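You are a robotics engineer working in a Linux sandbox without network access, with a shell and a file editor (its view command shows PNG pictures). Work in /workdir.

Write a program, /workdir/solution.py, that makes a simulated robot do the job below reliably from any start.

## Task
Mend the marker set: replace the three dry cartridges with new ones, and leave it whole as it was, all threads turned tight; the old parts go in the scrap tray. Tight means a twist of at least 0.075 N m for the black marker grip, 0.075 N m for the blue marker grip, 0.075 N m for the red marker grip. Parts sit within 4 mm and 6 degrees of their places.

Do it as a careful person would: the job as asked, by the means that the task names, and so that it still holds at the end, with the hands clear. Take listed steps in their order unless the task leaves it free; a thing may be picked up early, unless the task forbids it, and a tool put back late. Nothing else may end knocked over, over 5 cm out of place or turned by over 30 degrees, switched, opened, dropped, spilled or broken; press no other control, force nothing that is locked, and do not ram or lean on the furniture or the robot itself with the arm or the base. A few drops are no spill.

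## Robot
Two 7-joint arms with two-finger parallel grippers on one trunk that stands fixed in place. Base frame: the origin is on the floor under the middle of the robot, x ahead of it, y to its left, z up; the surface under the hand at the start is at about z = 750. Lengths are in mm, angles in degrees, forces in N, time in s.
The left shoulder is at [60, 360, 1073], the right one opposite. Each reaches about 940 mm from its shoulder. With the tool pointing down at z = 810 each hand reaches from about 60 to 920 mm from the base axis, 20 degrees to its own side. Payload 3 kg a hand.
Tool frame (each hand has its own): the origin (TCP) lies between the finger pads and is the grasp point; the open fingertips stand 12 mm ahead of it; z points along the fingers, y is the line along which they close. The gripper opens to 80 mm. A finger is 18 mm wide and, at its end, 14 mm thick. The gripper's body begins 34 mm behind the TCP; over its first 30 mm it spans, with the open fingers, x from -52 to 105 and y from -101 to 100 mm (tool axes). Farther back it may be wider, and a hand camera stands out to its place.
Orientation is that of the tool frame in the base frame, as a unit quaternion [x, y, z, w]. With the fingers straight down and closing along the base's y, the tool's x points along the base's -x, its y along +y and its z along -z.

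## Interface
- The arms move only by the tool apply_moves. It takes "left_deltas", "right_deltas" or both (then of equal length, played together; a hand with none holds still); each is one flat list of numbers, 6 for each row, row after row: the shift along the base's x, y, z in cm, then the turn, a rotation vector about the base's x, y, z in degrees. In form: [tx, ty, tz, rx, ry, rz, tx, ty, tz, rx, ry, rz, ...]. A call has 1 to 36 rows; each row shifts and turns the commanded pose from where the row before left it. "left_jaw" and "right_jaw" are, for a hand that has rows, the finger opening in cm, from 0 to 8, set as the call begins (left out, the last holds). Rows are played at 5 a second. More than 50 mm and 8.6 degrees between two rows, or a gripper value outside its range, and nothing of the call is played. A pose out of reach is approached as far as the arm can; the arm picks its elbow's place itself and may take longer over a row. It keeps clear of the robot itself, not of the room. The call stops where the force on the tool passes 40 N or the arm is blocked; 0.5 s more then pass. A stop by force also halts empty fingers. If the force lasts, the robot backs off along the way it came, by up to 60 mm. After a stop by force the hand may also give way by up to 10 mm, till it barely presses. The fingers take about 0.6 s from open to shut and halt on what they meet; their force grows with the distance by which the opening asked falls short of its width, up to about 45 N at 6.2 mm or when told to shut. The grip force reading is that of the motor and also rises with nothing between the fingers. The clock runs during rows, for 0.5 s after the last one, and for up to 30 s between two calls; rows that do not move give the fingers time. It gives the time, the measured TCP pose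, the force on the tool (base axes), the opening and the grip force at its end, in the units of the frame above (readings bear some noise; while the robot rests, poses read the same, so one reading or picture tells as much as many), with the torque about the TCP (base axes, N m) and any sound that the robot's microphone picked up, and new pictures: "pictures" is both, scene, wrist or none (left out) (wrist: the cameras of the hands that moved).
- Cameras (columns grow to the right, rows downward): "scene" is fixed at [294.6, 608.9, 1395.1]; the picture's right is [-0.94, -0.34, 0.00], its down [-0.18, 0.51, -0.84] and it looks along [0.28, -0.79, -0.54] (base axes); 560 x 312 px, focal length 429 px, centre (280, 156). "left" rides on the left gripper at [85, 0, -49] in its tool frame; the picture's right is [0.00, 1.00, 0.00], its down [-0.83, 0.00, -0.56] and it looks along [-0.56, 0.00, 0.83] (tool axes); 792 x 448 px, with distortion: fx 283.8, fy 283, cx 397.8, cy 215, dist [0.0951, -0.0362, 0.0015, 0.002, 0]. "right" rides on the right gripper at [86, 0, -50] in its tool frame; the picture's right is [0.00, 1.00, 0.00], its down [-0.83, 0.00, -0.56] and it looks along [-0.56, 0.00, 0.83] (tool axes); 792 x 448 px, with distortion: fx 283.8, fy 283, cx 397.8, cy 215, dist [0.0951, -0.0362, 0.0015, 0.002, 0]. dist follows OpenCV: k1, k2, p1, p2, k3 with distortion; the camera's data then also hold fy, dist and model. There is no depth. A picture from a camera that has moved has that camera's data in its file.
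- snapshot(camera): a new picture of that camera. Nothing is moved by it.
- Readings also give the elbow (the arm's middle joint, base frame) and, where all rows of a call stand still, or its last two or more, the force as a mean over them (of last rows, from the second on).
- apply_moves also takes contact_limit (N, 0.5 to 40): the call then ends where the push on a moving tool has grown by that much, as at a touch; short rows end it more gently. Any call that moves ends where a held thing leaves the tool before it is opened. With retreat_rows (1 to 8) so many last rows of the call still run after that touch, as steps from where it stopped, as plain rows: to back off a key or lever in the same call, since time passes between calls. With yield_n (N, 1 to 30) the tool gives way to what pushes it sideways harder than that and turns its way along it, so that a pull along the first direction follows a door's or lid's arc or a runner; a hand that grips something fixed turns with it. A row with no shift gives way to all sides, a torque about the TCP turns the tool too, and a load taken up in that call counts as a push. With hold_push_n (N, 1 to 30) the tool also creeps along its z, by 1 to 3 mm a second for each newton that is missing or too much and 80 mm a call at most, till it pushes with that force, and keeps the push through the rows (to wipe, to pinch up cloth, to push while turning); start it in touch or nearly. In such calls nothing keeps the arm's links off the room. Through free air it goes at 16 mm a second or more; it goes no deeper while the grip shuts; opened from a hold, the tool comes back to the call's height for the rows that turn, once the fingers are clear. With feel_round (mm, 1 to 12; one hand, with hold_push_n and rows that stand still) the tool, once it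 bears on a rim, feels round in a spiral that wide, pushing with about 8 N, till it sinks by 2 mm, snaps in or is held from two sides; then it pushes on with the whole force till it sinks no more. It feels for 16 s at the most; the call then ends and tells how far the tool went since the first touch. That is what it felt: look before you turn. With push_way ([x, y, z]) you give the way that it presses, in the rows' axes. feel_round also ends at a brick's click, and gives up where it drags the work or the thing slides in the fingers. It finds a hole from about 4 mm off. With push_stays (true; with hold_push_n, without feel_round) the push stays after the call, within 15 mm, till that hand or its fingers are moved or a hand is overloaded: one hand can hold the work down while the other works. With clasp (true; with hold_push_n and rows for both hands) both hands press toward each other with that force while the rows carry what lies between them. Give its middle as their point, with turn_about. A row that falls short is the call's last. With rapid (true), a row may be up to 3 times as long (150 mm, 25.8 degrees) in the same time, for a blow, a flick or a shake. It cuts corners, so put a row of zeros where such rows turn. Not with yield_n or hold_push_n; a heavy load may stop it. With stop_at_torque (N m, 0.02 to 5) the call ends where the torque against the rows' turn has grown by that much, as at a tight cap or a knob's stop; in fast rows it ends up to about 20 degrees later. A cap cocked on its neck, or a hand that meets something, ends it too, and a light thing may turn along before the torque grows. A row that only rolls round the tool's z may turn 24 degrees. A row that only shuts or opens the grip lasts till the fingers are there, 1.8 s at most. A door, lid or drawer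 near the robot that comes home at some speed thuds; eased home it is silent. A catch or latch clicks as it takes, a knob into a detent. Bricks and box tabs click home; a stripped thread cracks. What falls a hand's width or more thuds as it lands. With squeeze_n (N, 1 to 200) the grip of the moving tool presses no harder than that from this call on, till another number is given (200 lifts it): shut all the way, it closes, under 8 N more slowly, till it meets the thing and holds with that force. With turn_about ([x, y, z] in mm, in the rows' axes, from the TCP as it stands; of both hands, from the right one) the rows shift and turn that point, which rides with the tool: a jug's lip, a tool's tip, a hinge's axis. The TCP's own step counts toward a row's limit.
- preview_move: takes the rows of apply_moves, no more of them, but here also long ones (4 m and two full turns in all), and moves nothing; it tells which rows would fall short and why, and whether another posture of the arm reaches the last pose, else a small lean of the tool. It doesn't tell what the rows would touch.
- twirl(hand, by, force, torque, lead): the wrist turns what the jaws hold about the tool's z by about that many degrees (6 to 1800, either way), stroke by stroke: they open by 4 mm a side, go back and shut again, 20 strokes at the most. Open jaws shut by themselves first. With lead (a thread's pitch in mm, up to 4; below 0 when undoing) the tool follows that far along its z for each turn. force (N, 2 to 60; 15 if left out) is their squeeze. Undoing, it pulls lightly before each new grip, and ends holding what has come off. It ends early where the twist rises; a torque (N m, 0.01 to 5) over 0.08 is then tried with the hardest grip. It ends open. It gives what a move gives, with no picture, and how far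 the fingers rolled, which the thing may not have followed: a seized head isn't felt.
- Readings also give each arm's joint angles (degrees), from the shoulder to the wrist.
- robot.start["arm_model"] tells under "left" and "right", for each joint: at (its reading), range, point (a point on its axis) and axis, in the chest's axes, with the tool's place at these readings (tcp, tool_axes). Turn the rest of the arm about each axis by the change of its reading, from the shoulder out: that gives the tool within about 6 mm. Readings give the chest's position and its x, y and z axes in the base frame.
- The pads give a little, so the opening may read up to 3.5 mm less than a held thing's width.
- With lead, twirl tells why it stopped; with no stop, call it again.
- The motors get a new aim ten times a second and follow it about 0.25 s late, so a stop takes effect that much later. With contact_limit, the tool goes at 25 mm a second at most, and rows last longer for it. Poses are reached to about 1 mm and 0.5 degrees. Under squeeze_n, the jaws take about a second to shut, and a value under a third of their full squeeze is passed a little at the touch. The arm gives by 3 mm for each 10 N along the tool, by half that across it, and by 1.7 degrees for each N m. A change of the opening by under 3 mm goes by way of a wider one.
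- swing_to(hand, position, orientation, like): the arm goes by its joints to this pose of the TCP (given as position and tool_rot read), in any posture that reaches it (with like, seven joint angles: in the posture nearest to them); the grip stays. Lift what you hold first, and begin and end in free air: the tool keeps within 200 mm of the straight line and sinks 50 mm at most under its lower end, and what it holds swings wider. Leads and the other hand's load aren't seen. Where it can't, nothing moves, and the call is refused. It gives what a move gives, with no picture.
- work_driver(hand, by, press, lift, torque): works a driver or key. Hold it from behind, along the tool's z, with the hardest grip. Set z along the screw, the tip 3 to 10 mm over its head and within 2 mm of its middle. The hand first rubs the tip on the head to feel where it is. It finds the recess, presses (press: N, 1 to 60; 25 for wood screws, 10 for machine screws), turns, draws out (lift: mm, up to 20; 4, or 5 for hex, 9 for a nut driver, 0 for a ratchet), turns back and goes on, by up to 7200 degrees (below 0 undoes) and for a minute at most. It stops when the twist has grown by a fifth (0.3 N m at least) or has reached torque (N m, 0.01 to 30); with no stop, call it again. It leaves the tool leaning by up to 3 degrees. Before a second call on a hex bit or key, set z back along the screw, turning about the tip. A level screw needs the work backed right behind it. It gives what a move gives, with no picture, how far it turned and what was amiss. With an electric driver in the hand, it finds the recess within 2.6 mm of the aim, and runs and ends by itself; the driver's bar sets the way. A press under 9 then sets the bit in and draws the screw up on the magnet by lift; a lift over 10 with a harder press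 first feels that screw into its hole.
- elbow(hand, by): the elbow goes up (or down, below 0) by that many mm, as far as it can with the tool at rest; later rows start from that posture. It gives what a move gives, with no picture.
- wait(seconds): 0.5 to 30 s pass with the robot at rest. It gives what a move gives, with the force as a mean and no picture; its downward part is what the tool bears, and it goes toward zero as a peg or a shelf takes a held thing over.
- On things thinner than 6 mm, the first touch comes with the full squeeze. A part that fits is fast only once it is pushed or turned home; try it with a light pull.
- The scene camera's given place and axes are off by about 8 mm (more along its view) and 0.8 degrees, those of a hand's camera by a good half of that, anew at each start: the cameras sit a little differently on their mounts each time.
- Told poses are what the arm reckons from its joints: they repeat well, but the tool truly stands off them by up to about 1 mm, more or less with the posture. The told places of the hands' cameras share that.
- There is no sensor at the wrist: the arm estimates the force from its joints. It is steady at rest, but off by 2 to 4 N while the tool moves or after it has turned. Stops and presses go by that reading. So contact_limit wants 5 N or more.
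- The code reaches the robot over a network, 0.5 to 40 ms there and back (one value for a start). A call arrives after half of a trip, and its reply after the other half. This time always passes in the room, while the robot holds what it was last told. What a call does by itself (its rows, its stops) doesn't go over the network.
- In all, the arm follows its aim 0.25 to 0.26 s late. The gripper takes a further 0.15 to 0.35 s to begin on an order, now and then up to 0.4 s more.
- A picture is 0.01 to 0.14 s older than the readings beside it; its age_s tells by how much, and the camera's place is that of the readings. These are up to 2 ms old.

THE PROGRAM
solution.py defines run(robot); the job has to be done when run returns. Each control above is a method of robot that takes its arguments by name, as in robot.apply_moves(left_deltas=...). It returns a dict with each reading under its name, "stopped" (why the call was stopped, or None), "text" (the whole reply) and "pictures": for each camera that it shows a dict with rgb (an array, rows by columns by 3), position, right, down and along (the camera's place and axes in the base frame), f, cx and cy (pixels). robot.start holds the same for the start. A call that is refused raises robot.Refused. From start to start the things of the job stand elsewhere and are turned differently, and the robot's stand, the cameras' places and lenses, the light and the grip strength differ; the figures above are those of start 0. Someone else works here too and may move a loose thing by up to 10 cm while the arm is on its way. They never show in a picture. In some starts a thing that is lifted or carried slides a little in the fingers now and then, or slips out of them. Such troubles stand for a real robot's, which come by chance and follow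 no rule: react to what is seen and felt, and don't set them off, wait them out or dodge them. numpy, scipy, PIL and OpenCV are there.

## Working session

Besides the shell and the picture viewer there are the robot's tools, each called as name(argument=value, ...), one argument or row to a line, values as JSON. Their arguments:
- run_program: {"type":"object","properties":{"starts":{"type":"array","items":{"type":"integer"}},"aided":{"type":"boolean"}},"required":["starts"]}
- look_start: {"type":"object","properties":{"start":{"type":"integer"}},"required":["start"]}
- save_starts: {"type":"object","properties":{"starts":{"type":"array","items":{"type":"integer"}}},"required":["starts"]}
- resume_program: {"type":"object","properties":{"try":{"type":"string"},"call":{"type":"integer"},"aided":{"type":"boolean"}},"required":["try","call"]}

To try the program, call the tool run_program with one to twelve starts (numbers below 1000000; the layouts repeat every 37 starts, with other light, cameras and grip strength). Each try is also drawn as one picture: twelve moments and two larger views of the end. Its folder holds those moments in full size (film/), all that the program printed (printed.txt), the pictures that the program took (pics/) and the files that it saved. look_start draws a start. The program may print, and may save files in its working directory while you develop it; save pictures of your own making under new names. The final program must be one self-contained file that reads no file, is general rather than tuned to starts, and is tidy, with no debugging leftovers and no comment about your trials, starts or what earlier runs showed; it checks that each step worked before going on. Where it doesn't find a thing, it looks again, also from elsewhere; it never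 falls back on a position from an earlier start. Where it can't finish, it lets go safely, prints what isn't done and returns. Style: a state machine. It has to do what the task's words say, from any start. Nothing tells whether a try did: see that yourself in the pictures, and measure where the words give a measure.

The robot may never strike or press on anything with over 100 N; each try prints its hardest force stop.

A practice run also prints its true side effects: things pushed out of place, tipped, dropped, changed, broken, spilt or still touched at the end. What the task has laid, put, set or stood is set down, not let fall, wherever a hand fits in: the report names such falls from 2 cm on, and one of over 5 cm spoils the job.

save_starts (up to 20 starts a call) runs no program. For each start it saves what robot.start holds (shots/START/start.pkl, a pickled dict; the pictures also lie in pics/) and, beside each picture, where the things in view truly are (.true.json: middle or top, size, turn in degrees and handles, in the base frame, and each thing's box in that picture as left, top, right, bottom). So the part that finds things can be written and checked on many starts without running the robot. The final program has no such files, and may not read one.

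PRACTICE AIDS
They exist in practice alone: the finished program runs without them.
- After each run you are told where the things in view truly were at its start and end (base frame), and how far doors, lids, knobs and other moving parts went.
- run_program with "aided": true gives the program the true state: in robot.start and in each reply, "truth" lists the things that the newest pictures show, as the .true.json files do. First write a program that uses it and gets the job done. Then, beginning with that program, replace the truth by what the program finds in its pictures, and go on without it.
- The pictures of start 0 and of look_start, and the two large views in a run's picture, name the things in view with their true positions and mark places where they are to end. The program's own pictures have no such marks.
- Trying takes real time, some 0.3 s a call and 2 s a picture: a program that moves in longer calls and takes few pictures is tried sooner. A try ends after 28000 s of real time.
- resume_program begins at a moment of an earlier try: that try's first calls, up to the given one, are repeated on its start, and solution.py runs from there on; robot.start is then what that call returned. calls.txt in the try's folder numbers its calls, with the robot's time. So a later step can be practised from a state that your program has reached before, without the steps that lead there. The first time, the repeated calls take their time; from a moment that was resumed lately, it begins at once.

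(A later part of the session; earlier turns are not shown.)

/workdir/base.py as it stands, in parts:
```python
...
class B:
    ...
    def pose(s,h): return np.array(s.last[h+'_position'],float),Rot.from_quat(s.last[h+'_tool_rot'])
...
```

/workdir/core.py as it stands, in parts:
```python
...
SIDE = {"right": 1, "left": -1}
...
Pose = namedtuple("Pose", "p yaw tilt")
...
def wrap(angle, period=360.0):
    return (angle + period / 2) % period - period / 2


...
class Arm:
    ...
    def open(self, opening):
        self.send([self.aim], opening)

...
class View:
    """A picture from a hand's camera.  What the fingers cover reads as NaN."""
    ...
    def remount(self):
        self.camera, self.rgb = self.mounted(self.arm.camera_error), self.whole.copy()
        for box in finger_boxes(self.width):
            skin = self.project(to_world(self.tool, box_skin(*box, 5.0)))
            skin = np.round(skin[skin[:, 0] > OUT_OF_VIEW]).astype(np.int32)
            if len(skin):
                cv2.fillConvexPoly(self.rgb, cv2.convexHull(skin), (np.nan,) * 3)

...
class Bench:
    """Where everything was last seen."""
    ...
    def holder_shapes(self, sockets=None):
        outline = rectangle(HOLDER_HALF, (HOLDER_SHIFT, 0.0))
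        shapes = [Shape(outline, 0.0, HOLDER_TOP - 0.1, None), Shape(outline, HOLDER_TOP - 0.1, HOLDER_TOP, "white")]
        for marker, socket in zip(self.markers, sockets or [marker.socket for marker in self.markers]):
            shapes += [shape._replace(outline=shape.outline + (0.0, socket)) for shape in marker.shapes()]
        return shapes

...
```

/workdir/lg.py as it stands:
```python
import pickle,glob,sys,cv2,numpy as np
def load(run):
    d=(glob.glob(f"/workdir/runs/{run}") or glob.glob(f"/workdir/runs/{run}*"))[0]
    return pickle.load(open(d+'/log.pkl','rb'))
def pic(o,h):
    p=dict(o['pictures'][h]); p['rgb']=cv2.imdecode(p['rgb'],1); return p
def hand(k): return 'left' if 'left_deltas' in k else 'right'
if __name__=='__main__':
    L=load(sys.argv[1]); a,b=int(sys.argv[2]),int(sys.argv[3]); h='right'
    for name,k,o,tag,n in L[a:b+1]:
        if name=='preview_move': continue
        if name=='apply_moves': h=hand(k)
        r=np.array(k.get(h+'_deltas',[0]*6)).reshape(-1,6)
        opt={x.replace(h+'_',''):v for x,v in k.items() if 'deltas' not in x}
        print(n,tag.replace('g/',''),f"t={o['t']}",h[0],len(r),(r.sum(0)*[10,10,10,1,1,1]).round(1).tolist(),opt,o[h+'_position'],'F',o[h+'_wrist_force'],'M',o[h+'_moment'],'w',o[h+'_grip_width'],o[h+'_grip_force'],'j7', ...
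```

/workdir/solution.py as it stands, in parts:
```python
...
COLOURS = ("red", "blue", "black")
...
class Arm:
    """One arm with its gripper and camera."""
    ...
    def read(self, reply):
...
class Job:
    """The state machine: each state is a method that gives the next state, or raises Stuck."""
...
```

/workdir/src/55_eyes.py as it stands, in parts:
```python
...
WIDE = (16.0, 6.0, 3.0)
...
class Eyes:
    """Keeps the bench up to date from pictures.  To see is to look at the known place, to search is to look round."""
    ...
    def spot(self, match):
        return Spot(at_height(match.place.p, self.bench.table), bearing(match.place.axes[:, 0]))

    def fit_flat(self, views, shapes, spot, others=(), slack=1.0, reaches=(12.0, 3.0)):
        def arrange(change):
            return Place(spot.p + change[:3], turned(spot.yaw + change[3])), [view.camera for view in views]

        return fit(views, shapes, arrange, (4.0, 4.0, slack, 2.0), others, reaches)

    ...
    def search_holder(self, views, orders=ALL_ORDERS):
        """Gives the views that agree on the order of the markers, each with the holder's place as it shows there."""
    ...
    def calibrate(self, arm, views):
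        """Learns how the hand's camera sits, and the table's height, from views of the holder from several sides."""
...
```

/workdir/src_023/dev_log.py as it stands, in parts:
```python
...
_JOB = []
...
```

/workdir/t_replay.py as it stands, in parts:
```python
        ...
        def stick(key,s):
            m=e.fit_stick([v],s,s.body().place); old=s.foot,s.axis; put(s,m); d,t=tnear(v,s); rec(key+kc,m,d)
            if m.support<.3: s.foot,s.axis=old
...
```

```bash
cd /workdir && cat t_cal3.py && cat core.py | head -30 && cat base.py | head -60 && cat runs/024_start36/pics/062_right.json && sed -n 1,80p src/40_vision.py
```

```text
"""calibration under forced camera errors"""
from vt import *
rng=np.random.default_rng(int(sys.argv[1])); scale=float(sys.argv[2])
for run in sys.argv[3:]:
    run=os.path.basename(run)
    L=load(run); S=pickle.load(open(f'runs/{run}/search.pkl','rb'))
    arms=arms_of(L); F=views_of(L,arms,'^start$'); V=views_of(L,arms,'survey'); b=Bench(); e=Eyes(b)
    want={}
    for h in SIDE:
        true=S[0][3][h] if S else None
        if true is not None and scale:
            want[h]=np.array([*rng.normal(0,2.8*1.6,2),rng.choice([-1,1])*rng.uniform(0.7,1)*scale,*rng.normal(0,0.3*1.6,3)])
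            for v in F+V:
                if v.arm.name==h:
                    real=v.mounted(true); axes=real.axes@rotation(want[h][3:]).T
                    v.told=Place(real.p-axes@want[h][:3],axes); v.remount()
        else: want[h]=true if true is not None else np.zeros(6)
    t0=time.time(); f=e.search_holder(F); out=f'{run} start {len(f)} {time.time()-t0:.0f}s'
    if not f: print(out); continue
    for h in SIDE:
        vs=[v for v in V if v.arm.name==h][:4]
        if not vs: continue
        t0=time.time(); sh=e.search_holder; n=[]
        e.search_holder=lambda *a:(lambda r:(n.append(len(r)),r)[1])(sh(*a))
        ok=e.calibrate(arms[h],vs); del e.search_holder
        d=arms[h].camera_error-want[h]
        out+=f' | {"ok" if ok else "FAIL"} {n} want {want[h][:3].round(0)} miss {np.abs(d[:3]).max():.1f} {np.abs(d[3:]).max():.2f} {time.time()-t0:.0f}s'
    print(out,f'table {b.table:.1f}',flush=True)
"""Refill three markers: grips off, dry cartridges to the tray, new ones in, grips back on and tight.

Lengths are in mm, angles in degrees, forces in N, twists in N m.  A hand's pose is its TCP, a yaw about the
vertical and a tilt; the fingers always close along a level line.  With yaw 0 and tilt 0 they point down and the
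camera is on the robot's side; a positive tilt points them away from the camera's side.
"""
from collections import Counter, namedtuple
from contextlib import suppress
from enum import Enum
from itertools import permutations, product

import cv2
import numpy as np
from scipy.spatial.transform import Rotation

UP = np.array([0.0, 0.0, 1.0])
SIDE = {"right": 1, "left": -1}
COLOURS = ("red", "blue", "black")

# Sizes of the parts.  Heights count from the table, or from the part's own foot.
TABLE_GUESS = 750.0
HOLDER_HALF, HOLDER_TOP, HOLDER_SHIFT = (28.0, 90.0), 34.0, -4.0
SOCKET_PITCH = 58.0
BARREL_RADIUS, NECK_RADIUS, SHOULDER, MOUTH, BORE_FLOOR = 11.8, 8.5, 73.4, 79.4, 9.4
GRIP_RADIUS, GRIP_GREY, GRIP_LENGTH, CAP_RADIUS, CAP_TAPER = 11.0, 36.5, 70.0, 9.15, 0.94
THREAD_PITCH, THREAD_TURN = 2.0, 730.0
INK_RADIUS, INK_BODY, INK_LENGTH, INK_PLUG, PLUG_TAPER, INK_FOOT = 6.0, 5.8, 95.0, 9.0, 0.9, 5.0
BLOCK_HALF, BLOCK_TOP = (30.0, 62.0), 30.0
TRAY_HALF, TRAY_CORNER, TRAY_RIM, TRAY_FLOOR, TRAY_WALL = (62.5, 50.0), 10.0, 22.0, 4.0, 3.0

import numpy as np, cv2, pickle
from scipy.spatial.transform import Rotation as Rot
DOWN=Rot.from_quat([0,1,0,0])
def rz(a): return Rot.from_euler('z',a,degrees=True)
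def ry(a): return Rot.from_euler('y',a,degrees=True)
def rx(a): return Rot.from_euler('x',a,degrees=True)
class B:
    def __init__(s,robot):
        s.r=robot; s.last=dict(robot.start); s.n=0; s.watch=['red marker barrel','red marker grip']
    def pose(s,h): return np.array(s.last[h+'_position'],float),Rot.from_quat(s.last[h+'_tool_rot'])
    def take(s,o,tag='',hs=('right',)):
        s.last.update(o); s.n+=1
        line=f"{s.n} {tag} t={o.get('t')}"
        if o.get("sound") or o.get("heard"): line+=" SOUND "+str(o.get("sound"))
        if o.get('stopped'): line+=f" STOP[{o.get('stopped')}]"
        for h in hs:
            if h+'_position' in o:
                R=Rot.from_quat(o[h+'_tool_rot'])*DOWN.inv()
                line+=f" {h[0]} {o[h+'_position']} e{np.round(R.as_euler('ZYX',degrees=True),1).tolist()} F{o.get(h+'_wrist_force')} M{o.get(h+'_moment')} w {o.get(h+'_grip_width')}/{o.get(h+'_grip_force')} j7 {o.get(h+'_joint angles')[6]}"
        print(line)
        extra=[l for l in o['text'].split('\n') if not l.startswith(('left','right','chest','t:','stopped'))]
        if extra: print('   TEXT',extra)
        if o.get('pictures'):
            pickle.dump(o,open(f'obs_{s.n:03d}.pkl','wb'))
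            T=o.get('truth') or []
            if isinstance(T,dict): T=T.get('things',[])
            w=[(t['name'],t.get('centre'),t['yaw'],t.get('tilt'),t.get('foot_top_z'),t['size']) for t in T if any(k in t['name'] for k in s.watch)]
            if w: print('   T',w)
        return o
    def go(s,h,p=None,R=None,step=40,rstep=8,tag='go',jaw=None,hold=0,**kw):
        p0,R0=s.pose(h)
        p=p0 if p is None else np.array(p,float); R=R0 if R is None else R
        d=p-p0; rv=(R*R0.inv()).as_rotvec(degrees=True)
        n=int(max(1,np.ceil(np.linalg.norm(d)/step),np.ceil(np.linalg.norm(rv)/rstep)))
        rows=(list(d/n/10)+list(rv/n))*n+[0]*6*hold
        a={h+'_deltas':[float(x) for x in rows]}
        if jaw is not None: a[h+'_jaw']=jaw/10
        return s.take(s.r.apply_moves(**a,**kw),tag,(h,))
    def rel(s,h,d=(0,0,0),rv=(0,0,0),n=1,tag='rel',jaw=None,hold=0,**kw):
        rows=(list(np.array(d)/n/10)+list(np.array(rv)/n))*n+[0]*6*hold
        a={h+'_deltas':[float(x) for x in rows]}
        if jaw is not None: a[h+'_jaw']=jaw/10
        return s.take(s.r.apply_moves(**a,**kw),tag,(h,))
{"position": [632.8, 26.1, 967.8], "right": [0.8496, 0.5275, -0.0015], "down": [0.4363, -0.7012, 0.5639], "along": [0.2965, -0.4797, -0.8258], "f": 283.8, "cx": 397.8, "cy": 215.0, "fy": 283.0, "dist": [0.0951, -0.0362, 0.0015, 0.002, 0], "model": "radial", "age_s": 0.033}

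# ------------------------------------------------------------------------------------------------- pictures and shapes

Place = namedtuple("Place", "p axes")
Shape = namedtuple("Shape", "outline low high colour taper", defaults=[1.0])
Body = namedtuple("Body", "shapes place")
Match = namedtuple("Match", "place change support count")
SCAN_STEP, ROUND, OUT_OF_VIEW = 2.5, 32, -1000.0


def to_world(place, points):
    return place.p + points @ place.axes.T


def to_local(place, points):
    return (points - place.p) @ np.linalg.inv(place.axes).T


def disc(radius, at=(0.0, 0.0), corners=ROUND):
    return at + radius * heading(np.arange(corners) * 360.0 / corners)[:, :2]


def rectangle(half, at=(0.0, 0.0), radius=0.0):
    quarters = [heading(90.0 * k + np.linspace(0, 90, 4 if radius else 1))[:, :2] for k in range(4)]
    signs = ((1, 1), (-1, 1), (-1, -1), (1, -1))
    return at + np.vstack([np.subtract(half, radius) * sign + radius * arc for sign, arc in zip(signs, quarters)])


def faces(shape):
    """The planes round a convex prism, as outward normals and offsets: its sides, then its foot and its top."""
    along = unit(np.roll(shape.outline, -1, 0) - shape.outline)
    sides = np.column_stack([along[:, 1], -along[:, 0], np.zeros(len(along))])
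    offsets = np.sum(sides[:, :2] * shape.outline, 1)
    return np.vstack([sides, -UP, UP]), np.append(offsets, (-shape.low, shape.high))


def hidden(bodies, eye, points):
    """Which of the points lie behind one of the bodies."""
    points = points + 1.5 * unit(eye - points)
    covered = np.zeros(len(points), bool)
    for body in bodies:
        start = to_local(body.place, eye)
        rays = to_local(body.place, points) - start
        for shape in body.shapes:
            normals, offsets = faces(shape)
            slope = rays @ normals.T + 1e-9
            crossing = (offsets - normals @ start) / slope
            covered |= np.where(slope < 0, crossing, 0.0).max(1) < np.where(slope > 0, crossing, 1.0).min(1).clip(None, 1.0)
    return covered


def contour(shape, eye, step):
    """Points along the prism's outline as seen from the eye, and the outline's direction at each."""
    normals, offsets = faces(shape)
    *sides, foot, top = normals @ eye > offsets
    sides, count = np.array(sides), len(shape.outline)
    low = np.column_stack([shape.outline, np.full(count, shape.low)])
    high = low.mean(0) + shape.taper * (low - low.mean(0)) + (shape.high - shape.low) * UP
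    lines = ((low, np.roll(low, -1, 0), sides != foot), (high, np.roll(high, -1, 0), sides != top),
             (low, high, sides != np.roll(sides, 1)))
    starts = np.vstack([a[shown] for a, _, shown in lines])
    spans = np.vstack([(b - a)[shown] for a, b, shown in lines])
    lengths = np.linalg.norm(spans, axis=1)
    ends = np.cumsum(lengths)
    marks = np.arange(step / 2, lengths.sum(), step)
    line = np.searchsorted(ends, marks)
    return starts[line] + spans[line] * (1 - (ends[line] - marks) / lengths[line])[:, None], unit(spans[line])


def likeness(rgb, colour):
    """How much the pixels look like that colour; a difference of 1 is a clear contrast."""
    r, g, b = np.moveaxis(rgb + 10.0, -1, 0)
    if colour == "red":
        return 3.0 * (r - g) / (r + g)
    if colour == "blue":
        return 3.0 * (b - g) / (b + g)
    if colour == "wood":
        return 6.0 * (g - b) / (g + b)
    if colour == "black":
```

```bash
cd /workdir && cat src/50_bench.py
```

```text
# ---------------------------------------------------------------------------------------------- what is on the table

Spot = namedtuple("Spot", "p yaw")
Hold = namedtuple("Hold", "foot axis")
TableMap = namedtuple("TableMap", "corner room")
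MAP_STEP = 3.0
TRAY_SHAPES = [Shape(rectangle(TRAY_HALF, radius=TRAY_CORNER) / 1.02, 0.0, TRAY_RIM, "white", 1.02)]
BLOCK_SHAPES = [Shape(rectangle(BLOCK_HALF), 0.0, BLOCK_TOP, "wood")]


def leaning(axis):
    """Axes, as columns, whose third one is this."""
    return rotation(unit(np.cross(UP, axis)) * np.degrees(np.arccos(np.clip(axis[2], -1, 1))))


def standing(spot):
    return Place(spot.p, turned(spot.yaw))


class Stick:
    """A marker's grip with its cap, or a cartridge: a round thing with a foot and an axis.

    Its place is one of barrel, block, tray, table (anywhere else), hand and lost.
    """

    def __init__(self, kind, marker):
        self.kind, self.marker, colour = kind, marker, marker.colour
        if kind == "grip":
            self.name, self.length, self.radius, self.hold = f"{colour} grip", GRIP_LENGTH, GRIP_RADIUS, GRIP_HOLD
            self.shapes = [Shape(disc(GRIP_RADIUS), 0.4, GRIP_GREY - 2.5, "grey"),
                           Shape(disc(CAP_RADIUS), GRIP_GREY, GRIP_LENGTH, colour, CAP_TAPER)]
        else:
            self.name, self.length, self.radius, self.hold = f"{kind} {colour} cartridge", INK_LENGTH, INK_RADIUS, INK_HOLD
            body, plug = (colour, "white") if kind == "new" else ("white", colour)
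            self.shapes = [Shape(disc(INK_BODY), 0.0, INK_LENGTH - INK_PLUG, body),
                           Shape(disc(INK_RADIUS), INK_LENGTH - INK_PLUG, INK_LENGTH, plug, PLUG_TAPER)]
        self.place = "lost" if kind == "new" else "barrel"
        self.foot, self.axis, self.given_up = None, UP, False

    @property
    def upright(self):
        return self.axis[2] > 0.95

    @property
    def covered(self):
        return self.kind != "grip" and self.place == self.marker.grip.place == "barrel"

    @property
    def middle(self):
        return self.foot + self.axis * self.length / 2

    @property
    def seat_height(self):
        """How high over the table its foot is when it is on or in its marker."""
        return SHOULDER + self.marker.loose * THREAD_PITCH * THREAD_TURN / 360 if self.kind == "grip" else BORE_FLOOR

    def body(self):
        return Body(self.shapes, Place(self.foot, leaning(self.axis)))

    def block(self, trim=0.0):
        if self.upright:
            return column(self.foot, self.radius, self.foot[2] + self.length - trim)
        return Block(self.middle, bearing(self.axis), (self.length / 2 * np.hypot(*self.axis[:2]), 0.0), self.radius,
                     self.middle[2] + self.length / 2 * abs(self.axis[2]) + self.radius)


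class Marker:
    def __init__(self, colour):
        self.colour, self.socket, self.loose = colour, 0.0, False
        self.grip, self.dry, self.new = self.sticks = [Stick(kind, self) for kind in ("grip", "dry", "new")]

    def shapes(self):
        """The barrel with all that is in and on it, round the marker's own axis."""
        shapes = [Shape(disc(BARREL_RADIUS, corners=6), INK_FOOT, SHOULDER, self.colour),
                  Shape(disc(NECK_RADIUS), SHOULDER, MOUTH, self.colour)]
        for stick in self.sticks:
            if stick.place == "barrel":
                up = stick.seat_height
                shapes += [shape._replace(low=shape.low + up, high=shape.high + up) for shape in stick.shapes]
        return shapes


class Bench:
    """Where everything was last seen."""

    def __init__(self):
        self.table = TABLE_GUESS
        self.holder = self.tray = self.ink_block = self.table_map = None
        self.markers = [Marker(colour) for colour in COLOURS]
        self.sticks = [stick for marker in self.markers for stick in marker.sticks]

    def by_holder(self, ahead, left, up=0.0):
        return to_world(standing(self.holder), np.stack(np.broadcast_arrays(ahead, left, up), -1))

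    def seat(self, stick):
        """Where the stick's foot is when it is on or in its marker."""
        return self.by_holder(0.0, stick.marker.socket, stick.seat_height)

    def bare_round(self, points):
        """How far the table is bare round each of the points."""
        corner, room = self.table_map
        cells = np.clip(np.round((points - corner)[..., :2] / MAP_STEP).astype(int), 0, len(room) - 1)
        return room[cells[..., 0], cells[..., 1]]

    def height_over_ground(self, points):
        """How high the points are over the holder, the block, the tray's rim or else the table."""
        solids = [self.holder_block()] + [Block(*spot, half, 0.0, self.table + top) for spot, half, top in (
            (self.ink_block, BLOCK_HALF, BLOCK_TOP), (self.tray, TRAY_HALF, TRAY_RIM)) if spot]
        below = at_height(points, self.table)
        return points[..., 2] - np.max([np.where(gap_to(below, solid) < 0, solid.top, self.table) for solid in solids], 0)

    def settle_sticks(self):
        for stick in self.sticks:
            if stick.place == "barrel":
                stick.foot, stick.axis = self.seat(stick), UP

    def holder_shapes(self, sockets=None):
        outline = rectangle(HOLDER_HALF, (HOLDER_SHIFT, 0.0))
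        shapes = [Shape(outline, 0.0, HOLDER_TOP - 0.1, None), Shape(outline, HOLDER_TOP - 0.1, HOLDER_TOP, "white")]
        for marker, socket in zip(self.markers, sockets or [marker.socket for marker in self.markers]):
            shapes += [shape._replace(outline=shape.outline + (0.0, socket)) for shape in marker.shapes()]
        return shapes

    def bodies(self, skip=None):
        """Everything that may hide something, without the thing to skip."""
        found = [stick.body() for stick in self.sticks if stick is not skip and stick.place in ("block", "table", "tray")]
        if self.holder is not None and self.holder is not skip:
            found.append(Body(self.holder_shapes(), standing(self.holder)))
        if self.ink_block is not None and self.ink_block is not skip:
            found.append(Body(BLOCK_SHAPES, standing(self.ink_block)))
        return found

    def holder_block(self):
        return Block(self.by_holder(HOLDER_SHIFT, 0.0), self.holder.yaw, HOLDER_HALF, 0.0, self.table + HOLDER_TOP)

    def blocks(self, skip=(), trim=0.0):
        """Everything that a hand must keep clear of.  Upright grips count as lower by trim."""
        found = [self.holder_block()]
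        for marker in self.markers:
            socket = self.by_holder(0.0, marker.socket)
            found += [column(socket, BARREL_RADIUS, self.table + SHOULDER), column(socket, NECK_RADIUS, self.table + MOUTH)]
        found += [stick.block(trim * (stick.kind == "grip")) for stick in self.sticks
                  if stick not in skip and stick.place not in ("hand", "lost")]
        if self.ink_block is not None:
            found.append(Block(*self.ink_block, BLOCK_HALF, 0.0, self.table + BLOCK_TOP))
        if self.tray is not None:
            axes, (a, b), wall = turned(self.tray.yaw), TRAY_HALF, TRAY_WALL / 2
            for sign in (1, -1):
                for offset, half in (((sign * (a - wall), 0, 0), (wall, b)), ((0, sign * (b - wall), 0), (a, wall))):
                    found.append(Block(self.tray.p + axes @ offset, self.tray.yaw, half, 0.0, self.table + TRAY_RIM))
        return found
```

```bash
cd /workdir && sed -n 80,175p src/40_vision.py && cat vt.py
```

```text
    if colour == "black":
        return -2.0 * np.log(np.maximum(np.maximum(r, g), b))
    return 2.0 * np.log(np.minimum(np.minimum(r, g), b))


class View:
    """A picture from a hand's camera.  What the fingers cover reads as NaN."""

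    def __init__(self, picture, arm):
        self.arm, self.tool, self.width, self.load = arm, Place(arm.pose.p, arm.axes), arm.width, []
        self.told = Place(np.array(picture["position"]), np.stack([picture[k] for k in ("right", "down", "along")], -1))
        self.focal = np.array([picture["f"], picture.get("fy", picture["f"])])
        self.centre = np.array([picture["cx"], picture["cy"]])
        self.distortion = picture.get("dist", np.zeros(5))
        self.whole = cv2.GaussianBlur(picture["rgb"].astype(np.float32), (0, 0), 0.7)
        self.remount()

    def mounted(self, error):
        """The camera's place if it sits off its mount by this shift and turn."""
        return Place(to_world(self.told, error[:3]), self.told.axes @ rotation(error[3:]))

    def remount(self):
        self.camera, self.rgb = self.mounted(self.arm.camera_error), self.whole.copy()
        for box in finger_boxes(self.width):
            skin = self.project(to_world(self.tool, box_skin(*box, 5.0)))
            skin = np.round(skin[skin[:, 0] > OUT_OF_VIEW]).astype(np.int32)
            if len(skin):
                cv2.fillConvexPoly(self.rgb, cv2.convexHull(skin), (np.nan,) * 3)

    def project(self, points, camera=None):
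        x, y, depth = np.moveaxis(to_local(camera or self.camera, points), -1, 0)
        x, y = x / np.maximum(depth, 1.0), y / np.maximum(depth, 1.0)
        k1, k2, p1, p2, k3 = self.distortion
        r2 = np.minimum(x * x + y * y, 2.6)
        scale = 1 + r2 * (k1 + r2 * (k2 + r2 * k3))
        bent = (x * scale + 2 * p1 * x * y + p2 * (r2 + 2 * x * x), y * scale + 2 * p2 * x * y + p1 * (r2 + 2 * y * y))
        return np.where((r2 < 2.6)[..., None], self.centre + self.focal * np.stack(bent, -1), OUT_OF_VIEW)

    def pixels(self, at):
        flat = at.reshape(len(at), -1, 2).astype(np.float32)
        found = cv2.remap(self.rgb, flat, None, cv2.INTER_LINEAR, borderValue=(np.nan,) * 3)
        return found.reshape(*at.shape[:-1], 3)

    def colours(self, points):
        return self.pixels(self.project(points))


class Edges:
    """A body's outline in one view, with the steps in the picture that each of its points may belong to."""

    def __init__(self, view, camera, body, others, reach):
        eye, parts = to_local(body.place, camera.p), []
        for shape in body.shapes:
            if shape.colour:
                middle = np.append(shape.outline.mean(0), (shape.low + shape.high) / 2)
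                points, ways = contour(shape, eye, 4.0 * np.linalg.norm(eye - middle) / view.focal[0])
                on_end = (np.abs(ways[:, 2]) < 0.5) & (len(shape.outline) == ROUND)
                alike = [other for other in body.shapes if other.colour == shape.colour and other is not shape]
                faint = hidden([Body(alike, Place(np.zeros(3), np.eye(3)))], eye, 2 * points - eye)
                worth = np.where(on_end, 2.5, 1.0) * np.where(faint, 0.25, 1.0) * (0.4 if shape.colour == "black" else 1.0)
                parts.append((points, ways, worth, np.tile(middle, (len(points), 1)), np.full(len(points), shape.colour)))
        points, ways, worth, middles, colours = (np.concatenate(column) for column in zip(*parts))
        at, ahead, inside = (view.project(to_world(body.place, q), camera) for q in (points, points + 0.2 * ways, middles))
        along = unit(ahead - at)
        outward = along[:, ::-1] * (1, -1)
        outward *= np.sign(dot(outward, at - inside))
        self.offsets = np.arange(-reach - 2.0, reach + 2.1, 0.5)
        across = at[:, None] + self.offsets[:, None] * outward[:, None]
        profile = np.mean([view.pixels(across + k * along[:, None]) for k in (-1.5, 0.0, 1.5)], 0)
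        keep = np.isfinite(profile[:, len(self.offsets) // 2, 0])
        keep &= ~hidden([body, *others, *view.load], camera.p, to_world(body.place, points))
        self.view, self.points, self.at, self.outward, self.colours = view, points[keep], at[keep], outward[keep], colours[keep]
        self.worth = worth[keep]
        self.find_steps(profile[keep])

    def find_steps(self, profile):
        """Finds the peaks of contrast across the outline and weighs them by how well their inner side fits."""
        inner, outer = profile[:, :-8], profile[:, 8:]
        slope = np.linalg.norm(profile[:, 4:] - profile[:, :-4], axis=-1)
        before, peak, after = slope[:, 1:-3], slope[:, 2:-2], slope[:, 3:-1]
        self.offsets = self.offsets[4:-4] + 0.25 * (after - before) / np.maximum(2 * peak - before - after, 1e-6)
        weight = (peak >= before) * (peak > after) * np.clip(peak / (8.0 + 0.06 * (inner + outer).mean(-1)) - 0.5, 0, 1)
        for colour in set(self.colours):
            own = self.colours == colour
            inside = likeness(inner[own], colour)
            least = {"grey": 1.0, "wood": 0.8, "white": 0.35, "black": 0.35}.get(colour, 0.0)
            weight[own] *= np.clip(2.5 * (inside - likeness(outer[own], colour)), least, 1)
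            if colour in ("red", "blue", "wood"):
                weight[own] *= np.clip(4.0 * inside - 1.0, 0, 1)
            else:
                weight[own] *= np.clip(3.0 - 4.0 * np.maximum(likeness(inner[own], "red"), likeness(inner[own], "blue")), 0, 1)
        self.weight = np.nan_to_num(weight)
        self.offsets = np.where(self.weight > 0, self.offsets, 0.0)

    def shift(self, place, camera):
        """How far outward the points move, in pixels, with the body and the camera in these places."""
"""vision test helpers"""
import sys,os,re,glob,time
from lg import *
for f in ('10_head','20_plan','30_arm','40_vision','50_bench','55_eyes','60_choice'):
    if os.path.exists(f'/workdir/src/{f}.py'): exec(compile(open(f'/workdir/src/{f}.py').read(),f,'exec'))
np.set_printoptions(precision=2,suppress=True,linewidth=220)
class FakeRobot:
    def __init__(s,start): s.start=start
def arms_of(L):
    r=FakeRobot(L[0][2]); return {h:Arm(r,h) for h in SIDE}
def view_of(o,h,arms):
    arms[h].read(o); v=View(pic(o,h),arms[h]); v.raw=pic(o,h)['rgb']; v.truth=o.get('truth'); return v
def views_of(L,arms,pat):
    out=[]
    for name,k,o,tag,n in L:
        if o.get('pictures') and re.search(pat,tag or 'start'):
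            for h in o['pictures']:
                if h!='scene':
                    v=view_of(o,h,arms); v.n=n; v.tag=tag; out.append(v)
    return out
def truth(v,name): return [t for t in v.truth if t['name']==name and 'centre' in t]
def draw(v,bodies,Z=3,box=None,G=0.7,others=(),mask=False,pad=14):
    E=[Edges(v,v.camera,b,[*others,*[c for c in bodies if c is not b]],3.0) for b in bodies]
    at=np.vstack([e.at for e in E]) if E else np.zeros((0,2))
    if box is None:
        lo=np.maximum(at.min(0)-pad,0).astype(int); hi=np.minimum(at.max(0)+pad,(792,448)).astype(int)
    else: lo,hi=np.array(box[:2]),np.array(box[2:])
    im=v.raw[lo[1]:hi[1],lo[0]:hi[0],::-1]
    im=(255*(im/255.)**G).astype(np.uint8)
    if mask: im[np.isnan(v.rgb[lo[1]:hi[1],lo[0]:hi[0],0]),1]+=40
    im=cv2.resize(im,None,fx=Z,fy=Z,interpolation=cv2.INTER_CUBIC)
    for e in E:
        ok=(e.weight*(np.abs(e.offsets)<1.3)).max(1,initial=0)>0.5
        for p,k in zip(e.at,ok):
            q=((p-lo+0.5)*Z-0.5); cv2.circle(im,(int(round(q[0])),int(round(q[1]))),1,(0,255,0) if k else (0,255,255),-1 if Z>2 else 0)
    return cv2.rotate(im,cv2.ROTATE_180)
def sheet(ims,W=1600,name='v/a.png'):
    rows=[];cur=[];w=0
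    for im in ims:
        im=im[:,:W]
        if w+im.shape[1]>W: rows.append(cur);cur=[];w=0
        cur.append(im);w+=im.shape[1]
    rows.append(cur); out=[]
    for r in rows:
        H=max(i.shape[0] for i in r); row=np.zeros((H,W,3),np.uint8); x=0
        for i in r: row[:i.shape[0],x:x+i.shape[1]]=i; x+=i.shape[1]
        out.append(row)
    cv2.imwrite(name,np.vstack(out))
def first_truth(L,name,n=0):
    for _,k,o,tag,i in L[n:]:
        for t in o.get('truth') or []:
            if t['name']==name and 'centre' in t: return t
```

```bash
cd /workdir && cat > t_hold36.py <<'EOF'
"""where the holder shows in each picture of a final-build run"""
from vt import *
import json
class FA:
    def __init__(s,name): s.name=name; s.camera_error=np.zeros(6); s.width=60.0
def mk(run,f,arms):
    d=json.load(open(f[:-4]+'.json')); h=f[:-4].split('_')[-1]; a=arms[h]
    d['rgb']=cv2.imread(f)[...,::-1].copy()
    C=np.stack([d[k] for k in('right','down','along')],-1)
    M=np.array([[0,1,0],[-0.829,0,-0.559],[-0.559,0,0.829]]).T
    a.axes=C@M.T; a.pose=Pose(np.array(d['position'])-a.axes@np.array([85.5,0,-49.5]),0,0)
    a.width=34.0
    v=View(d,a); v.raw=d['rgb']; v.n=int(os.path.basename(f)[:3]); return v
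for run in sys.argv[1:]:
    arms={h:FA(h) for h in SIDE}
    V=[mk(run,f,arms) for f in sorted(glob.glob(f'runs/{run}/pics/*.png')) if 'scene' not in f]
    b=Bench(); e=Eyes(b); e.search_holder(V[:2])
    for h in SIDE:
        print(h,e.calibrate(arms[h],[v for v in V[2:] if v.arm.name==h][:4]),arms[h].camera_error)
    for v in V: v.remount()
    h0=b.holder; print(h0)
    for m in b.markers: m.grip.place=m.dry.place='lost'
    for v in V[2:]:
        m=e.fit_flat([v],b.holder_shapes(),b.holder,[],reaches=WIDE)
        s=e.spot(m)
        print(v.n,v.arm.name[0],f'sup {m.support:.2f} n {m.count:4.0f} d {(s.p-h0.p)[:2]} yaw {wrap(s.yaw-h0.yaw):+.2f} tool {v.tool.p.round(0)}')
EOF
OMP_NUM_THREADS=1 python3 t_hold36.py 024_start36
```

```text
right True [ 1.72 -1.92 -4.48  0.32  0.21 -0.35]
left True [-1.36 -4.55 -0.79 -0.28  0.07  0.14]
Spot(p=array([ 679.03, -105.3 ,  748.29]), yaw=np.float64(0.11982164102805022))
6 r sup 0.64 n  262 d [-1.26  2.43] yaw +0.51 tool [ 608. -136.  936.]
10 r sup 0.59 n  251 d [-1.19  1.67] yaw +0.37 tool [ 658. -180.  941.]
13 r sup 0.52 n  269 d [-0.73  1.95] yaw +0.37 tool [ 655. -126.  941.]
18 r sup 0.50 n  280 d [-0.72  1.93] yaw +0.44 tool [ 631. -151.  941.]
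27 l sup 0.63 n  258 d [-0.26  0.08] yaw +0.05 tool [601. -75. 934.]
31 l sup 0.59 n  249 d [ 0.14 -0.19] yaw +0.02 tool [652. -29. 939.]
35 l sup 0.45 n  266 d [-0.57  0.22] yaw -0.22 tool [648. -83. 939.]
40 l sup 0.47 n  298 d [0.03 0.04] yaw +0.07 tool [623. -60. 939.]
46 l sup 0.50 n  198 d [-0.85 -0.19] yaw +0.00 tool [ 639. -176.  999.]
49 l sup 0.52 n  193 d [ 0.1  -0.16] yaw +0.06 tool [639. -16. 999.]
54 l sup 0.56 n  218 d [-0.36  0.4 ] yaw -0.01 tool [699. -36. 979.]
62 r sup 0.54 n  236 d [-0.01  1.34] yaw +0.12 tool [678. -47. 919.]
64 r sup 0.53 n  221 d [0.13 1.78] yaw +0.38 tool [678. -47. 919.]
67 r sup 0.61 n  277 d [-0.22  1.77] yaw +0.32 tool [678. -47. 918.]
85 r sup 0.59 n  308 d [-0.25  1.65] yaw +0.29 tool [678. -45. 883.]
91 r sup 0.54 n  126 d [-0.    2.65] yaw +0.19 tool [522.  -0. 884.]
94 r sup 0.63 n  230 d [-0.23  2.19] yaw +0.32 tool [617.  -0. 884.]
103 r sup 0.66 n  229 d [0.25 2.39] yaw +0.26 tool [616.   1. 897.]
107 r sup 0.55 n  300 d [-0.59  1.49] yaw +0.08 tool [ 678. -103.  919.]
109 r sup 0.57 n  295 d [-0.55  1.64] yaw +0.43 tool [ 677. -103.  919.]
111 r sup 0.61 n  293 d [-0.48  1.91] yaw +0.41 tool [ 679. -104.  919.]
129 r sup 0.66 n  334 d [-0.83  1.54] yaw +0.39 tool [ 678. -103.  882.]
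134 r sup 0.13 n  107 d [-2.51 -0.58] yaw +0.26 tool [517. -47. 884.]
137 r sup 0.62 n  211 d [-0.44  2.23] yaw +0.34 tool [609. -72. 883.]
146 r sup 0.74 n  221 d [-0.59  2.23] yaw +0.36 tool [609. -71. 897.]
149 r sup 0.62 n  251 d [-0.97  1.59] yaw +0.29 tool [ 678. -160.  919.]
151 r sup 0.62 n  263 d [-0.82  1.67] yaw +0.48 tool [ 678. -161.  919.]
153 r sup 0.60 n  276 d [-1.03  1.89] yaw +0.39 tool [ 679. -161.  919.]
171 r sup 0.69 n  335 d [-0.95  1.58] yaw +0.44 tool [ 679. -162.  882.]
175 r sup 0.45 n  120 d [-1.85  2.64] yaw +0.37 tool [ 524. -208.  884.]
179 r sup 0.75 n  215 d [-1.5   2.15] yaw +0.41 tool [ 617. -208.  883.]
187 r sup 0.77 n  220 d [-1.53  2.33] yaw +0.33 tool [ 617. -207.  897.]
193 r sup 0.74 n  211 d [-0.7   1.93] yaw +0.39 tool [675. -44. 890.]
201 r sup 0.70 n  132 d [-1.21  0.49] yaw +0.29 tool [ 778. -288.  902.]
211 r sup 0.73 n  126 d [-1.35  0.95] yaw +0.24 tool [ 778. -285.  893.]
221 r sup 0.81 n  134 d [-1.24  1.66] yaw +0.31 tool [ 677. -103.  890.]
229 r sup 0.80 n  146 d [-1.53  0.61] yaw +0.26 tool [ 796. -283.  909.]
237 r sup 0.79 n  139 d [-1.29  0.46] yaw +0.03 tool [ 796. -285.  899.]
242 r sup 0.68 n  141 d [-1.35  1.75] yaw +0.45 tool [ 676. -161.  889.]
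249 r sup 0.86 n  128 d [-2.04  1.16] yaw +0.25 tool [ 815. -282.  914.]
258 r sup 0.84 n  121 d [-1.84  1.19] yaw +0.06 tool [ 814. -282.  905.]
262 r sup 0.68 n  178 d [-0.66 -0.49] yaw +0.38 tool [765. -90. 885.]
270 r sup 0.86 n  229 d [-0.61  1.73] yaw +0.61 tool [ 620. -103.  955.]
276 r sup 0.82 n  324 d [-0.06  1.8 ] yaw +0.31 tool [676. -46. 889.]
280 r sup 0.00 n    0 d [0. 0.] yaw +0.00 tool [799.  -8. 885.]
288 r sup 0.82 n  235 d [-0.43  1.16] yaw +0.36 tool [740. -95. 956.]
294 r sup 0.80 n  350 d [-0.75  1.7 ] yaw +0.42 tool [ 678. -104.  889.]
299 r sup 0.87 n   54 d [-0.11  0.9 ] yaw +0.58 tool [782. -48. 885.]
306 r sup 0.69 n  231 d [-0.73  1.94] yaw +0.43 tool [ 613. -125.  955.]
312 r sup 0.74 n  335 d [-1.01  1.61] yaw +0.43 tool [ 678. -161.  890.]
319 l sup 0.79 n  205 d [ 0.11 -0.07] yaw -0.08 tool [619.   1. 885.]
326 l sup 0.78 n  295 d [-0.15 -0.15] yaw +0.13 tool [677. -45. 916.]
339 r sup 0.73 n  267 d [-0.23  1.7 ] yaw +0.29 tool [679. -48. 923.]
341 r sup 0.75 n  197 d [-0.12  1.43] yaw +0.39 tool [678. -48. 923.]
343 r sup 0.73 n  258 d [-0.12  1.49] yaw +0.22 tool [677. -47. 923.]
366 r sup 0.62 n  218 d [-0.28  1.56] yaw +0.35 tool [677. -46. 921.]
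369 r sup 0.80 n  195 d [-0.92  2.25] yaw +0.16 tool [609. -71. 883.]
376 r sup 0.74 n  296 d [-0.67  1.45] yaw +0.32 tool [ 678. -104.  916.]
386 r sup 0.67 n  281 d [-1.    1.48] yaw +0.24 tool [ 678. -104.  923.]
388 r sup 0.61 n  297 d [-0.66  1.36] yaw +0.28 tool [ 678. -104.  923.]
390 r sup 0.63 n  284 d [-0.74  1.37] yaw +0.16 tool [ 677. -103.  923.]
412 r sup 0.58 n  302 d [-2.3   1.06] yaw -1.30 tool [ 676. -104.  921.]
416 r sup 0.74 n  223 d [-3.31  1.75] yaw -1.50 tool [ 618. -207.  884.]
423 r sup 0.66 n  269 d [-2.19  1.31] yaw -1.53 tool [ 674. -162.  916.]
432 r sup 0.59 n  282 d [-2.63  1.44] yaw -1.49 tool [ 676. -161.  923.]
434 r sup 0.48 n  267 d [-2.71  1.41] yaw -1.52 tool [ 674. -161.  924.]
436 r sup 0.54 n  270 d [-2.87  1.45] yaw -1.43 tool [ 674. -161.  923.]
459 r sup 0.56 n  264 d [-3.7   1.39] yaw -2.43 tool [ 673. -162.  921.]
462 r sup 0.50 n  190 d [-2.42  1.36] yaw -2.34 tool [638. -32. 999.]
465 r sup 0.56 n  194 d [-4.23  1.32] yaw -2.39 tool [ 630. -191.  999.]
468 r sup 0.60 n  216 d [-3.78  1.09] yaw -2.56 tool [ 691. -174.  979.]
```

```bash
cd /workdir && cat src/dev_log.py src/exp_drag.py build.sh lg.py; cat runs/025_start36/printed.txt | head -60
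```

```text
import pickle as _pickle, time as _time, traceback as _tb, sys as _sys
np.set_printoptions(precision=1, suppress=True, linewidth=200)


class _Rec:
    def __init__(self, robot):
        self._r, self.start, self.Refused, self.log, self.n = robot, robot.start, robot.Refused, [], 0
        self.t, self.seen = 0, {}
        self.log.append(("start", {}, self._pack(robot.start), "", 0))

    def _pack(self, o):
        o = dict(o)
        if o.get("pictures"):
            o["pictures"] = {k: dict(p, rgb=cv2.imencode(".png", p["rgb"])[1]) for k, p in o["pictures"].items()}
        return o

    def _apply(self, **k):
        return self._r.apply_moves(**k)

    def __getattr__(self, name):
        def call(**k):
            t0 = _time.time()
            o = (self._apply if name == "apply_moves" else getattr(self._r, name))(**k)
            o["real"] = _time.time() - t0
            self.n += 1
            f, tags = _sys._getframe(1), []
            while f is not None:
                if isinstance(f.f_locals.get("self"), Job):
                    tags.append(f.f_code.co_name)
                    job = f.f_locals["self"]
                f = f.f_back
            tag = "/".join(t for t in tags[::-1] if t not in ("run", "g"))
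            if tags and job.stick is not None:
                tag = job.stick.marker.colour + "." + job.stick.kind + ":" + tag
            self.log.append((name, k, self._pack(o), tag, self.n))
            self.t = o.get("t", self.t)
            if o.get("pictures"):
                for th in o.get("truth") or []:
                    if th["name"] in ("scrap tray", "refill holder", "cartridge holder"):
                        was, key = self.seen.setdefault(th["name"], th), "centre" if "centre" in th else "top"
                        if key in was and np.linalg.norm(np.subtract(was[key], th[key])) > 3.5:
                            print(f"  #{self.n} {tag} MOVED {th['name']} {was[key]} {was['yaw']} -> {th[key]} {th['yaw']}")
                            self.seen[th["name"]] = th
            extra = [l for l in o["text"].split("\n") if not l.startswith(("left", "right", "chest", "t:", "stopped", "every row", "stops so far"))]
            if name == "preview_move":
                if "every row" not in o["text"]:
                    print("P", end="")
            elif name != "elbow" and (o.get("stopped") or extra) and not any(w in str(o.get("stopped")) for w in ("changed by as much", "rose to the torque")):
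                h = k.get("hand") or ("left" if "left_deltas" in k else "right")
                st = str(o.get("stopped") or "").replace("the force on the tool changed by as much as was asked; the commanded pose now lies on the row's line, as far along as the tool got", "TOUCH")
                print(f"  #{self.n} t={o.get('t')} {tag} {st[:90]} {extra or ''} p={o.get(h + '_position')} w={o.get(h + '_grip_width')}")
            return o
        return call


_JOB = []
_init = Job.__init__


def _new_init(self, robot):
    _JOB[:] = [self]
    _init(self, robot)


Job.__init__ = _new_init
_search_all = Eyes.search_all


def _sa(self, views):
    import copy
    arms = _JOB[0].arms
    _SEARCH.append((_REC[0].n, copy.deepcopy(self.bench), [v.n for v in views], {a.name: a.camera_error for a in arms}))
    lost = [s for s in self.bench.sticks if s.place == "lost"]
    out = _search_all(self, views)
    if _JOB[0].surveyed:
        for s in lost:
            print(f"[found {s.name} {s.place} mid {np.round(s.middle) if s.foot is not None else None} axis {np.round(s.axis, 2).tolist()}]", end=" ")
    return out


_SEARCH = []
Eyes.search_all = _sa
_vinit = View.__init__


def _vi(self, picture, arm):
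    _vinit(self, picture, arm)
    self.n = (_REC[0].n, arm.name)


View.__init__ = _vi
_run = run
_REC = []
for _s in State:
    if hasattr(Job, _s.name.lower()) and _s.name != "CHOOSE":
        def _wrap(f, name):
            def g(self):
                print(f"{name[:4]}.{self.stick.marker.colour[:3] + self.stick.kind[0] if self.stick else ''}#{_REC[0].n}", end=" ")
                return f(self)
            g.__name__ = f.__name__
            return g
        setattr(Job, _s.name.lower(), _wrap(getattr(Job, _s.name.lower()), _s.name))


_LOW = {}


def _watch(name):
    f = getattr(Eyes, name)
    def g(self, *a, **k):
        m = f(self, *a, **k)
        what = next((x.name for x in a if isinstance(x, Stick)), None) or {id(TRAY_SHAPES): "tray", id(BLOCK_SHAPES): "block"}.get(id(a[1]), "holder")
        _FITS.append((_REC[0].n, name, what, len(a[0]) if isinstance(a[0], list) else 1, round(m.support, 2), round(m.count), np.round(m.change, 1), m.place.p, m.place.axes[:, 2]))
        return m
    setattr(Eyes, name, g)


_FITS = []
for _n in ("fit_flat", "fit_stick"):
    _watch(_n)
_see_held = Eyes.see_held


def _sh(self, view, stick, hold):
    new = _see_held(self, view, stick, hold)
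    d = (new.foot - hold.foot) @ tool_axes(0.0, angle_of(hold)).T
    _FITS.append((_REC[0].n, "held", stick.name, 1, 0, 0, np.round(d, 1), new.foot, new.axis))
    if np.linalg.norm(d) > 3.2 or new is hold:
        print(f"[held {stick.name} #{_REC[0].n} {np.round(d, 1)} turn {angle_of(new) - angle_of(hold):.1f}]", end=" ")
    return new


Eyes.see_held = _sh


def run(robot):
    rec = _Rec(robot)
    _REC[:] = [rec]
    t0 = _time.time()
    try:
        _run(rec)
    except Exception:
        print(_tb.format_exc()[-900:])
        try:
            rec.apply_moves(right_deltas=[0] * 12, left_deltas=[0] * 12, pictures="both")
        except Exception as e:
            print(e)
    print(f"calls {rec.n} robot time {rec.t} real {_time.time() - t0:.0f} cpu {_time.process_time():.0f}")
    _pickle.dump(rec.log, open("log.pkl", "wb"))
    _pickle.dump(_FITS, open("fits.pkl", "wb"))
    def plain(b):
        tup = lambda v: None if v is None else tuple(v)
        return dict(table=b.table, holder=tup(b.holder), tray=tup(b.tray), ink_block=tup(b.ink_block), table_map=tup(b.table_map),
                    markers=[(m.socket, m.loose) for m in b.markers], sticks=[(s.place, s.foot, s.axis) for s in b.sticks])
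    _pickle.dump([(n, plain(b), v, c) for n, b, v, c in _SEARCH], open("search.pkl", "wb"))


def survey(self):
    views = [View(self.robot.start["pictures"][arm.name], arm) for arm in self.arms]
    self.eyes.search_holder(views)
    for arm in self.arms:
        self.use(arm)
        self.eyes.calibrate(arm, self.look_from(CLOSE_VIEWS))
    self.eyes.search_all(self.look_from(WIDE_VIEWS))
    self.surveyed = True
    last = []

    def grab(grip, squeeze, what):
        self.take(lambda: self.plan.screwing(grip, -1), squeeze, turns=(-120.0, -240.0))
        h = self.bench.holder
        T = {t["name"]: t for _, _, o, _, _ in self.robot.log[-12:] for t in o.get("truth") or []}
        if last:
            print(f"  {what:22s} {self.arm.name[0]} d {np.round(h.p - last[0].p, 1)[:2]} yaw {h.yaw - last[0].yaw:5.2f}  truth", [T.get(f"{c} marker barrel", {}).get("centre", [0])[0] for c in COLOURS],
                  "rel", wrap(T[f"{grip.marker.colour} marker grip"]["yaw"] - T[f"{grip.marker.colour} marker barrel"]["yaw"]), "barrel", T[f"{grip.marker.colour} marker barrel"]["yaw"])
        last[:] = [h]
        return self.arm, self.arm.aim

    def leave():
        self.arm.open(GRIP_OPENING)
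        self.move(raised(self.arm.aim, 58.0))

    what = ""
    for marker in self.bench.markers[::-1]:
        grip = self.stick = marker.grip
        print(marker.colour)
        for squeeze in (22.0, 9.0):
            arm, first = grab(grip, 5.0, what)
            arm.open(GRIP_OPENING); arm.move(first._replace(yaw=first.yaw - 210.0)); arm.shut(FIRM_SQUEEZE); arm.move(raised(first, 1.1)); leave()
            arm, first = grab(grip, squeeze, "loosen")
            arm.move(raised(first, -1.1)._replace(yaw=first.yaw - 260.0)); g = arm.reply[arm.name + "_grip_force"]; leave()
            arm, first = grab(grip, 3.0, f"stroke {squeeze} ({g})")
            arm.open(GRIP_OPENING); arm.move(first._replace(yaw=first.yaw - 130.0))
            ok = arm.twirl(TWIRL_SQUEEZE, TWIST_ASKED); what = f"twirl {ok} {arm.reply.get('fingers rolled')}"; leave()
    grab(grip, 3.0, what); leave()
    return State.END
Job.survey = survey
#!/bin/bash
# build.sh dev | drop | final
cd /workdir
core="src/10_head.py src/20_plan.py src/30_arm.py src/40_vision.py src/50_bench.py src/55_eyes.py src/60_choice.py src/70_job.py"
case $1 in
dev) cat $core src/dev_log.py > solution.py;;
drop) cat $core src/dev_log.py src/dev_drop.py > solution.py;;
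move) cat $core src/dev_log.py src/dev_move.py > solution.py;;
final) cat $core > solution.py;;
esac
cat $core > core.py
python3 -c "import ast;ast.parse(open('solution.py').read())" && wc -l solution.py
import pickle,glob,sys,cv2,numpy as np
def load(run):
    d=(glob.glob(f"/workdir/runs/{run}") or glob.glob(f"/workdir/runs/{run}*"))[0]
    return pickle.load(open(d+'/log.pkl','rb'))
def pic(o,h):
    p=dict(o['pictures'][h]); p['rgb']=cv2.imdecode(p['rgb'],1); return p
def hand(k): return 'left' if 'left_deltas' in k else 'right'
if __name__=='__main__':
    L=load(sys.argv[1]); a,b=int(sys.argv[2]),int(sys.argv[3]); h='right'
    for name,k,o,tag,n in L[a:b+1]:
        if name=='preview_move': continue
        if name=='apply_moves': h=hand(k)
        r=np.array(k.get(h+'_deltas',[0]*6)).reshape(-1,6)
        opt={x.replace(h+'_',''):v for x,v in k.items() if 'deltas' not in x}
        print(n,tag.replace('g/',''),f"t={o['t']}",h[0],len(r),(r.sum(0)*[10,10,10,1,1,1]).round(1).tolist(),opt,o[h+'_position'],'F',o[h+'_wrist_force'],'M',o[h+'_moment'],'w',o[h+'_grip_width'],o[h+'_grip_force'],'j7',o[h+'_joint angles'][6],'STOP' if o['stopped'] else '')
black
  loosen                 r d [-0.1  0. ] yaw -0.00  truth [679.0, 679.0, 679.0] rel -154.0 barrel -86.0
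  stroke 22.0 (19.7)     r d [0.2 0. ] yaw -0.04  truth [679.0, 679.0, 679.0] rel 0.0 barrel -95.0
  twirl True 3.0         r d [-0.1  0.1] yaw -0.06  truth [679.0, 679.0, 679.0] rel 0.0 barrel -93.0
  loosen                 r d [-0.1 -0.1] yaw  0.03  truth [679.0, 679.0, 679.0] rel -156.0 barrel -87.0
  stroke 9.0 (9.8)       r d [0.3 0.1] yaw  0.01  truth [679.0, 679.0, 679.0] rel 0.0 barrel -95.0
blue
  twirl True 2.0         r d [-0.5 -0.1] yaw -0.07  truth [679.0, 679.0, 679.0] rel 0.0 barrel -90.0
  loosen                 r d [-0.1  0.1] yaw  0.19  truth [679.0, 679.0, 679.0] rel -155.0 barrel -86.0
  stroke 22.0 (19.7)     r d [ 0.  -0.1] yaw -0.09  truth [679.0, 679.0, 679.0] rel 0.0 barrel -95.0
  twirl True 2.0         r d [0.  0.1] yaw  0.02  truth [679.0, 679.0, 679.0] rel 0.0 barrel -93.0
  loosen                 r d [-0.1 -0.1] yaw -0.08  truth [679.0, 679.0, 679.0] rel -156.0 barrel -86.0
  stroke 9.0 (10.4)      r d [-0.1 -0. ] yaw  0.01  truth [679.0, 679.0, 679.0] rel 0.0 barrel -95.0
red
  twirl True 2.0         r d [-0.3 -0. ] yaw  0.01  truth [679.0, 679.0, 679.0] rel 0.0 barrel -90.0
  loosen                 r d [-0.1 -0. ] yaw -0.23  truth [679.0, 679.0, 679.0] rel -156.0 barrel -85.0
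  stroke 22.0 (20.6)     r d [-0.3  0.1] yaw -0.11  truth [678.0, 679.0, 679.0] rel 0.0 barrel -96.0
  twirl True 2.0         r d [0.1 0.1] yaw -0.07  truth [678.0, 679.0, 679.0] rel 0.0 barrel -94.0
  loosen                 r d [-0.1 -0.1] yaw  0.10  truth [678.0, 679.0, 679.0] rel -154.0 barrel -90.0
  stroke 9.0 (9.5)       r d [0. 0.] yaw -0.17  truth [678.0, 679.0, 679.0] rel 0.0 barrel -95.0
  twirl True 2.0         r d [-0.1  0. ] yaw  0.09  truth [678.0, 679.0, 679.0] rel 0.0 barrel -94.0
red marker: its dry cartridge is not in the tray, it has no new cartridge
blue marker: its dry cartridge is not in the tray, it has no new cartridge
black marker: its dry cartridge is not in the tray, it has no new cartridge
calls 346 robot time 631.4 real 1098 cpu 32
```

```bash
cd /workdir && cat > src/dev_tight.py <<'EOF'


_screw, _twirl, _tighten = Job.screw, Arm.twirl, Job.tighten
_ON = []


def _tell(arm, what):
    r = arm.reply
    line = f"\n   {what:10s} {arm.name[0]} p {arm.pose.p} yaw {arm.pose.yaw:.0f} F {r[arm.name + '_wrist_force']} M {r[arm.name + '_moment']}"
    T = {t["name"]: t for t in arm.robot.snapshot(camera=arm.name).get("truth") or []}
    c = _JOB[0].stick.marker.colour
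    g, b = T.get(f"{c} marker grip", {}), T.get(f"{c} marker barrel", {})
    print(line, [T.get(f"{k} marker barrel", {}).get("centre", [0, 0, 0])[:2] for k in COLOURS], "z", b.get("centre", [0])[-1], g.get("centre"), "yaw", b.get("yaw"), g.get("yaw"), end=" ")


def screw(self, first, way, count):
    if _ON and not count:
        _tell(self.arm, "gripped")
    out = _screw(self, first, way, count)
    if _ON:
        _tell(self.arm, f"stroke {count}")
    return out


def twirl(self, *a):
    out = _twirl(self, *a)
    _tell(self, f"twirl {self.reply.get('fingers rolled')}")
    return out


def tighten(self):
    _ON.append(1)
    out = _tighten(self)
    _tell(self.arm, "left")
    _ON.clear()
    return out


Job.screw, Arm.twirl, Job.tighten = screw, twirl, tighten
EOF
./build.sh dev && cat src/dev_tight.py >> solution.py && python3 -c "import ast;ast.parse(open('solution.py').read())"
```

```text
1877 solution.py
```

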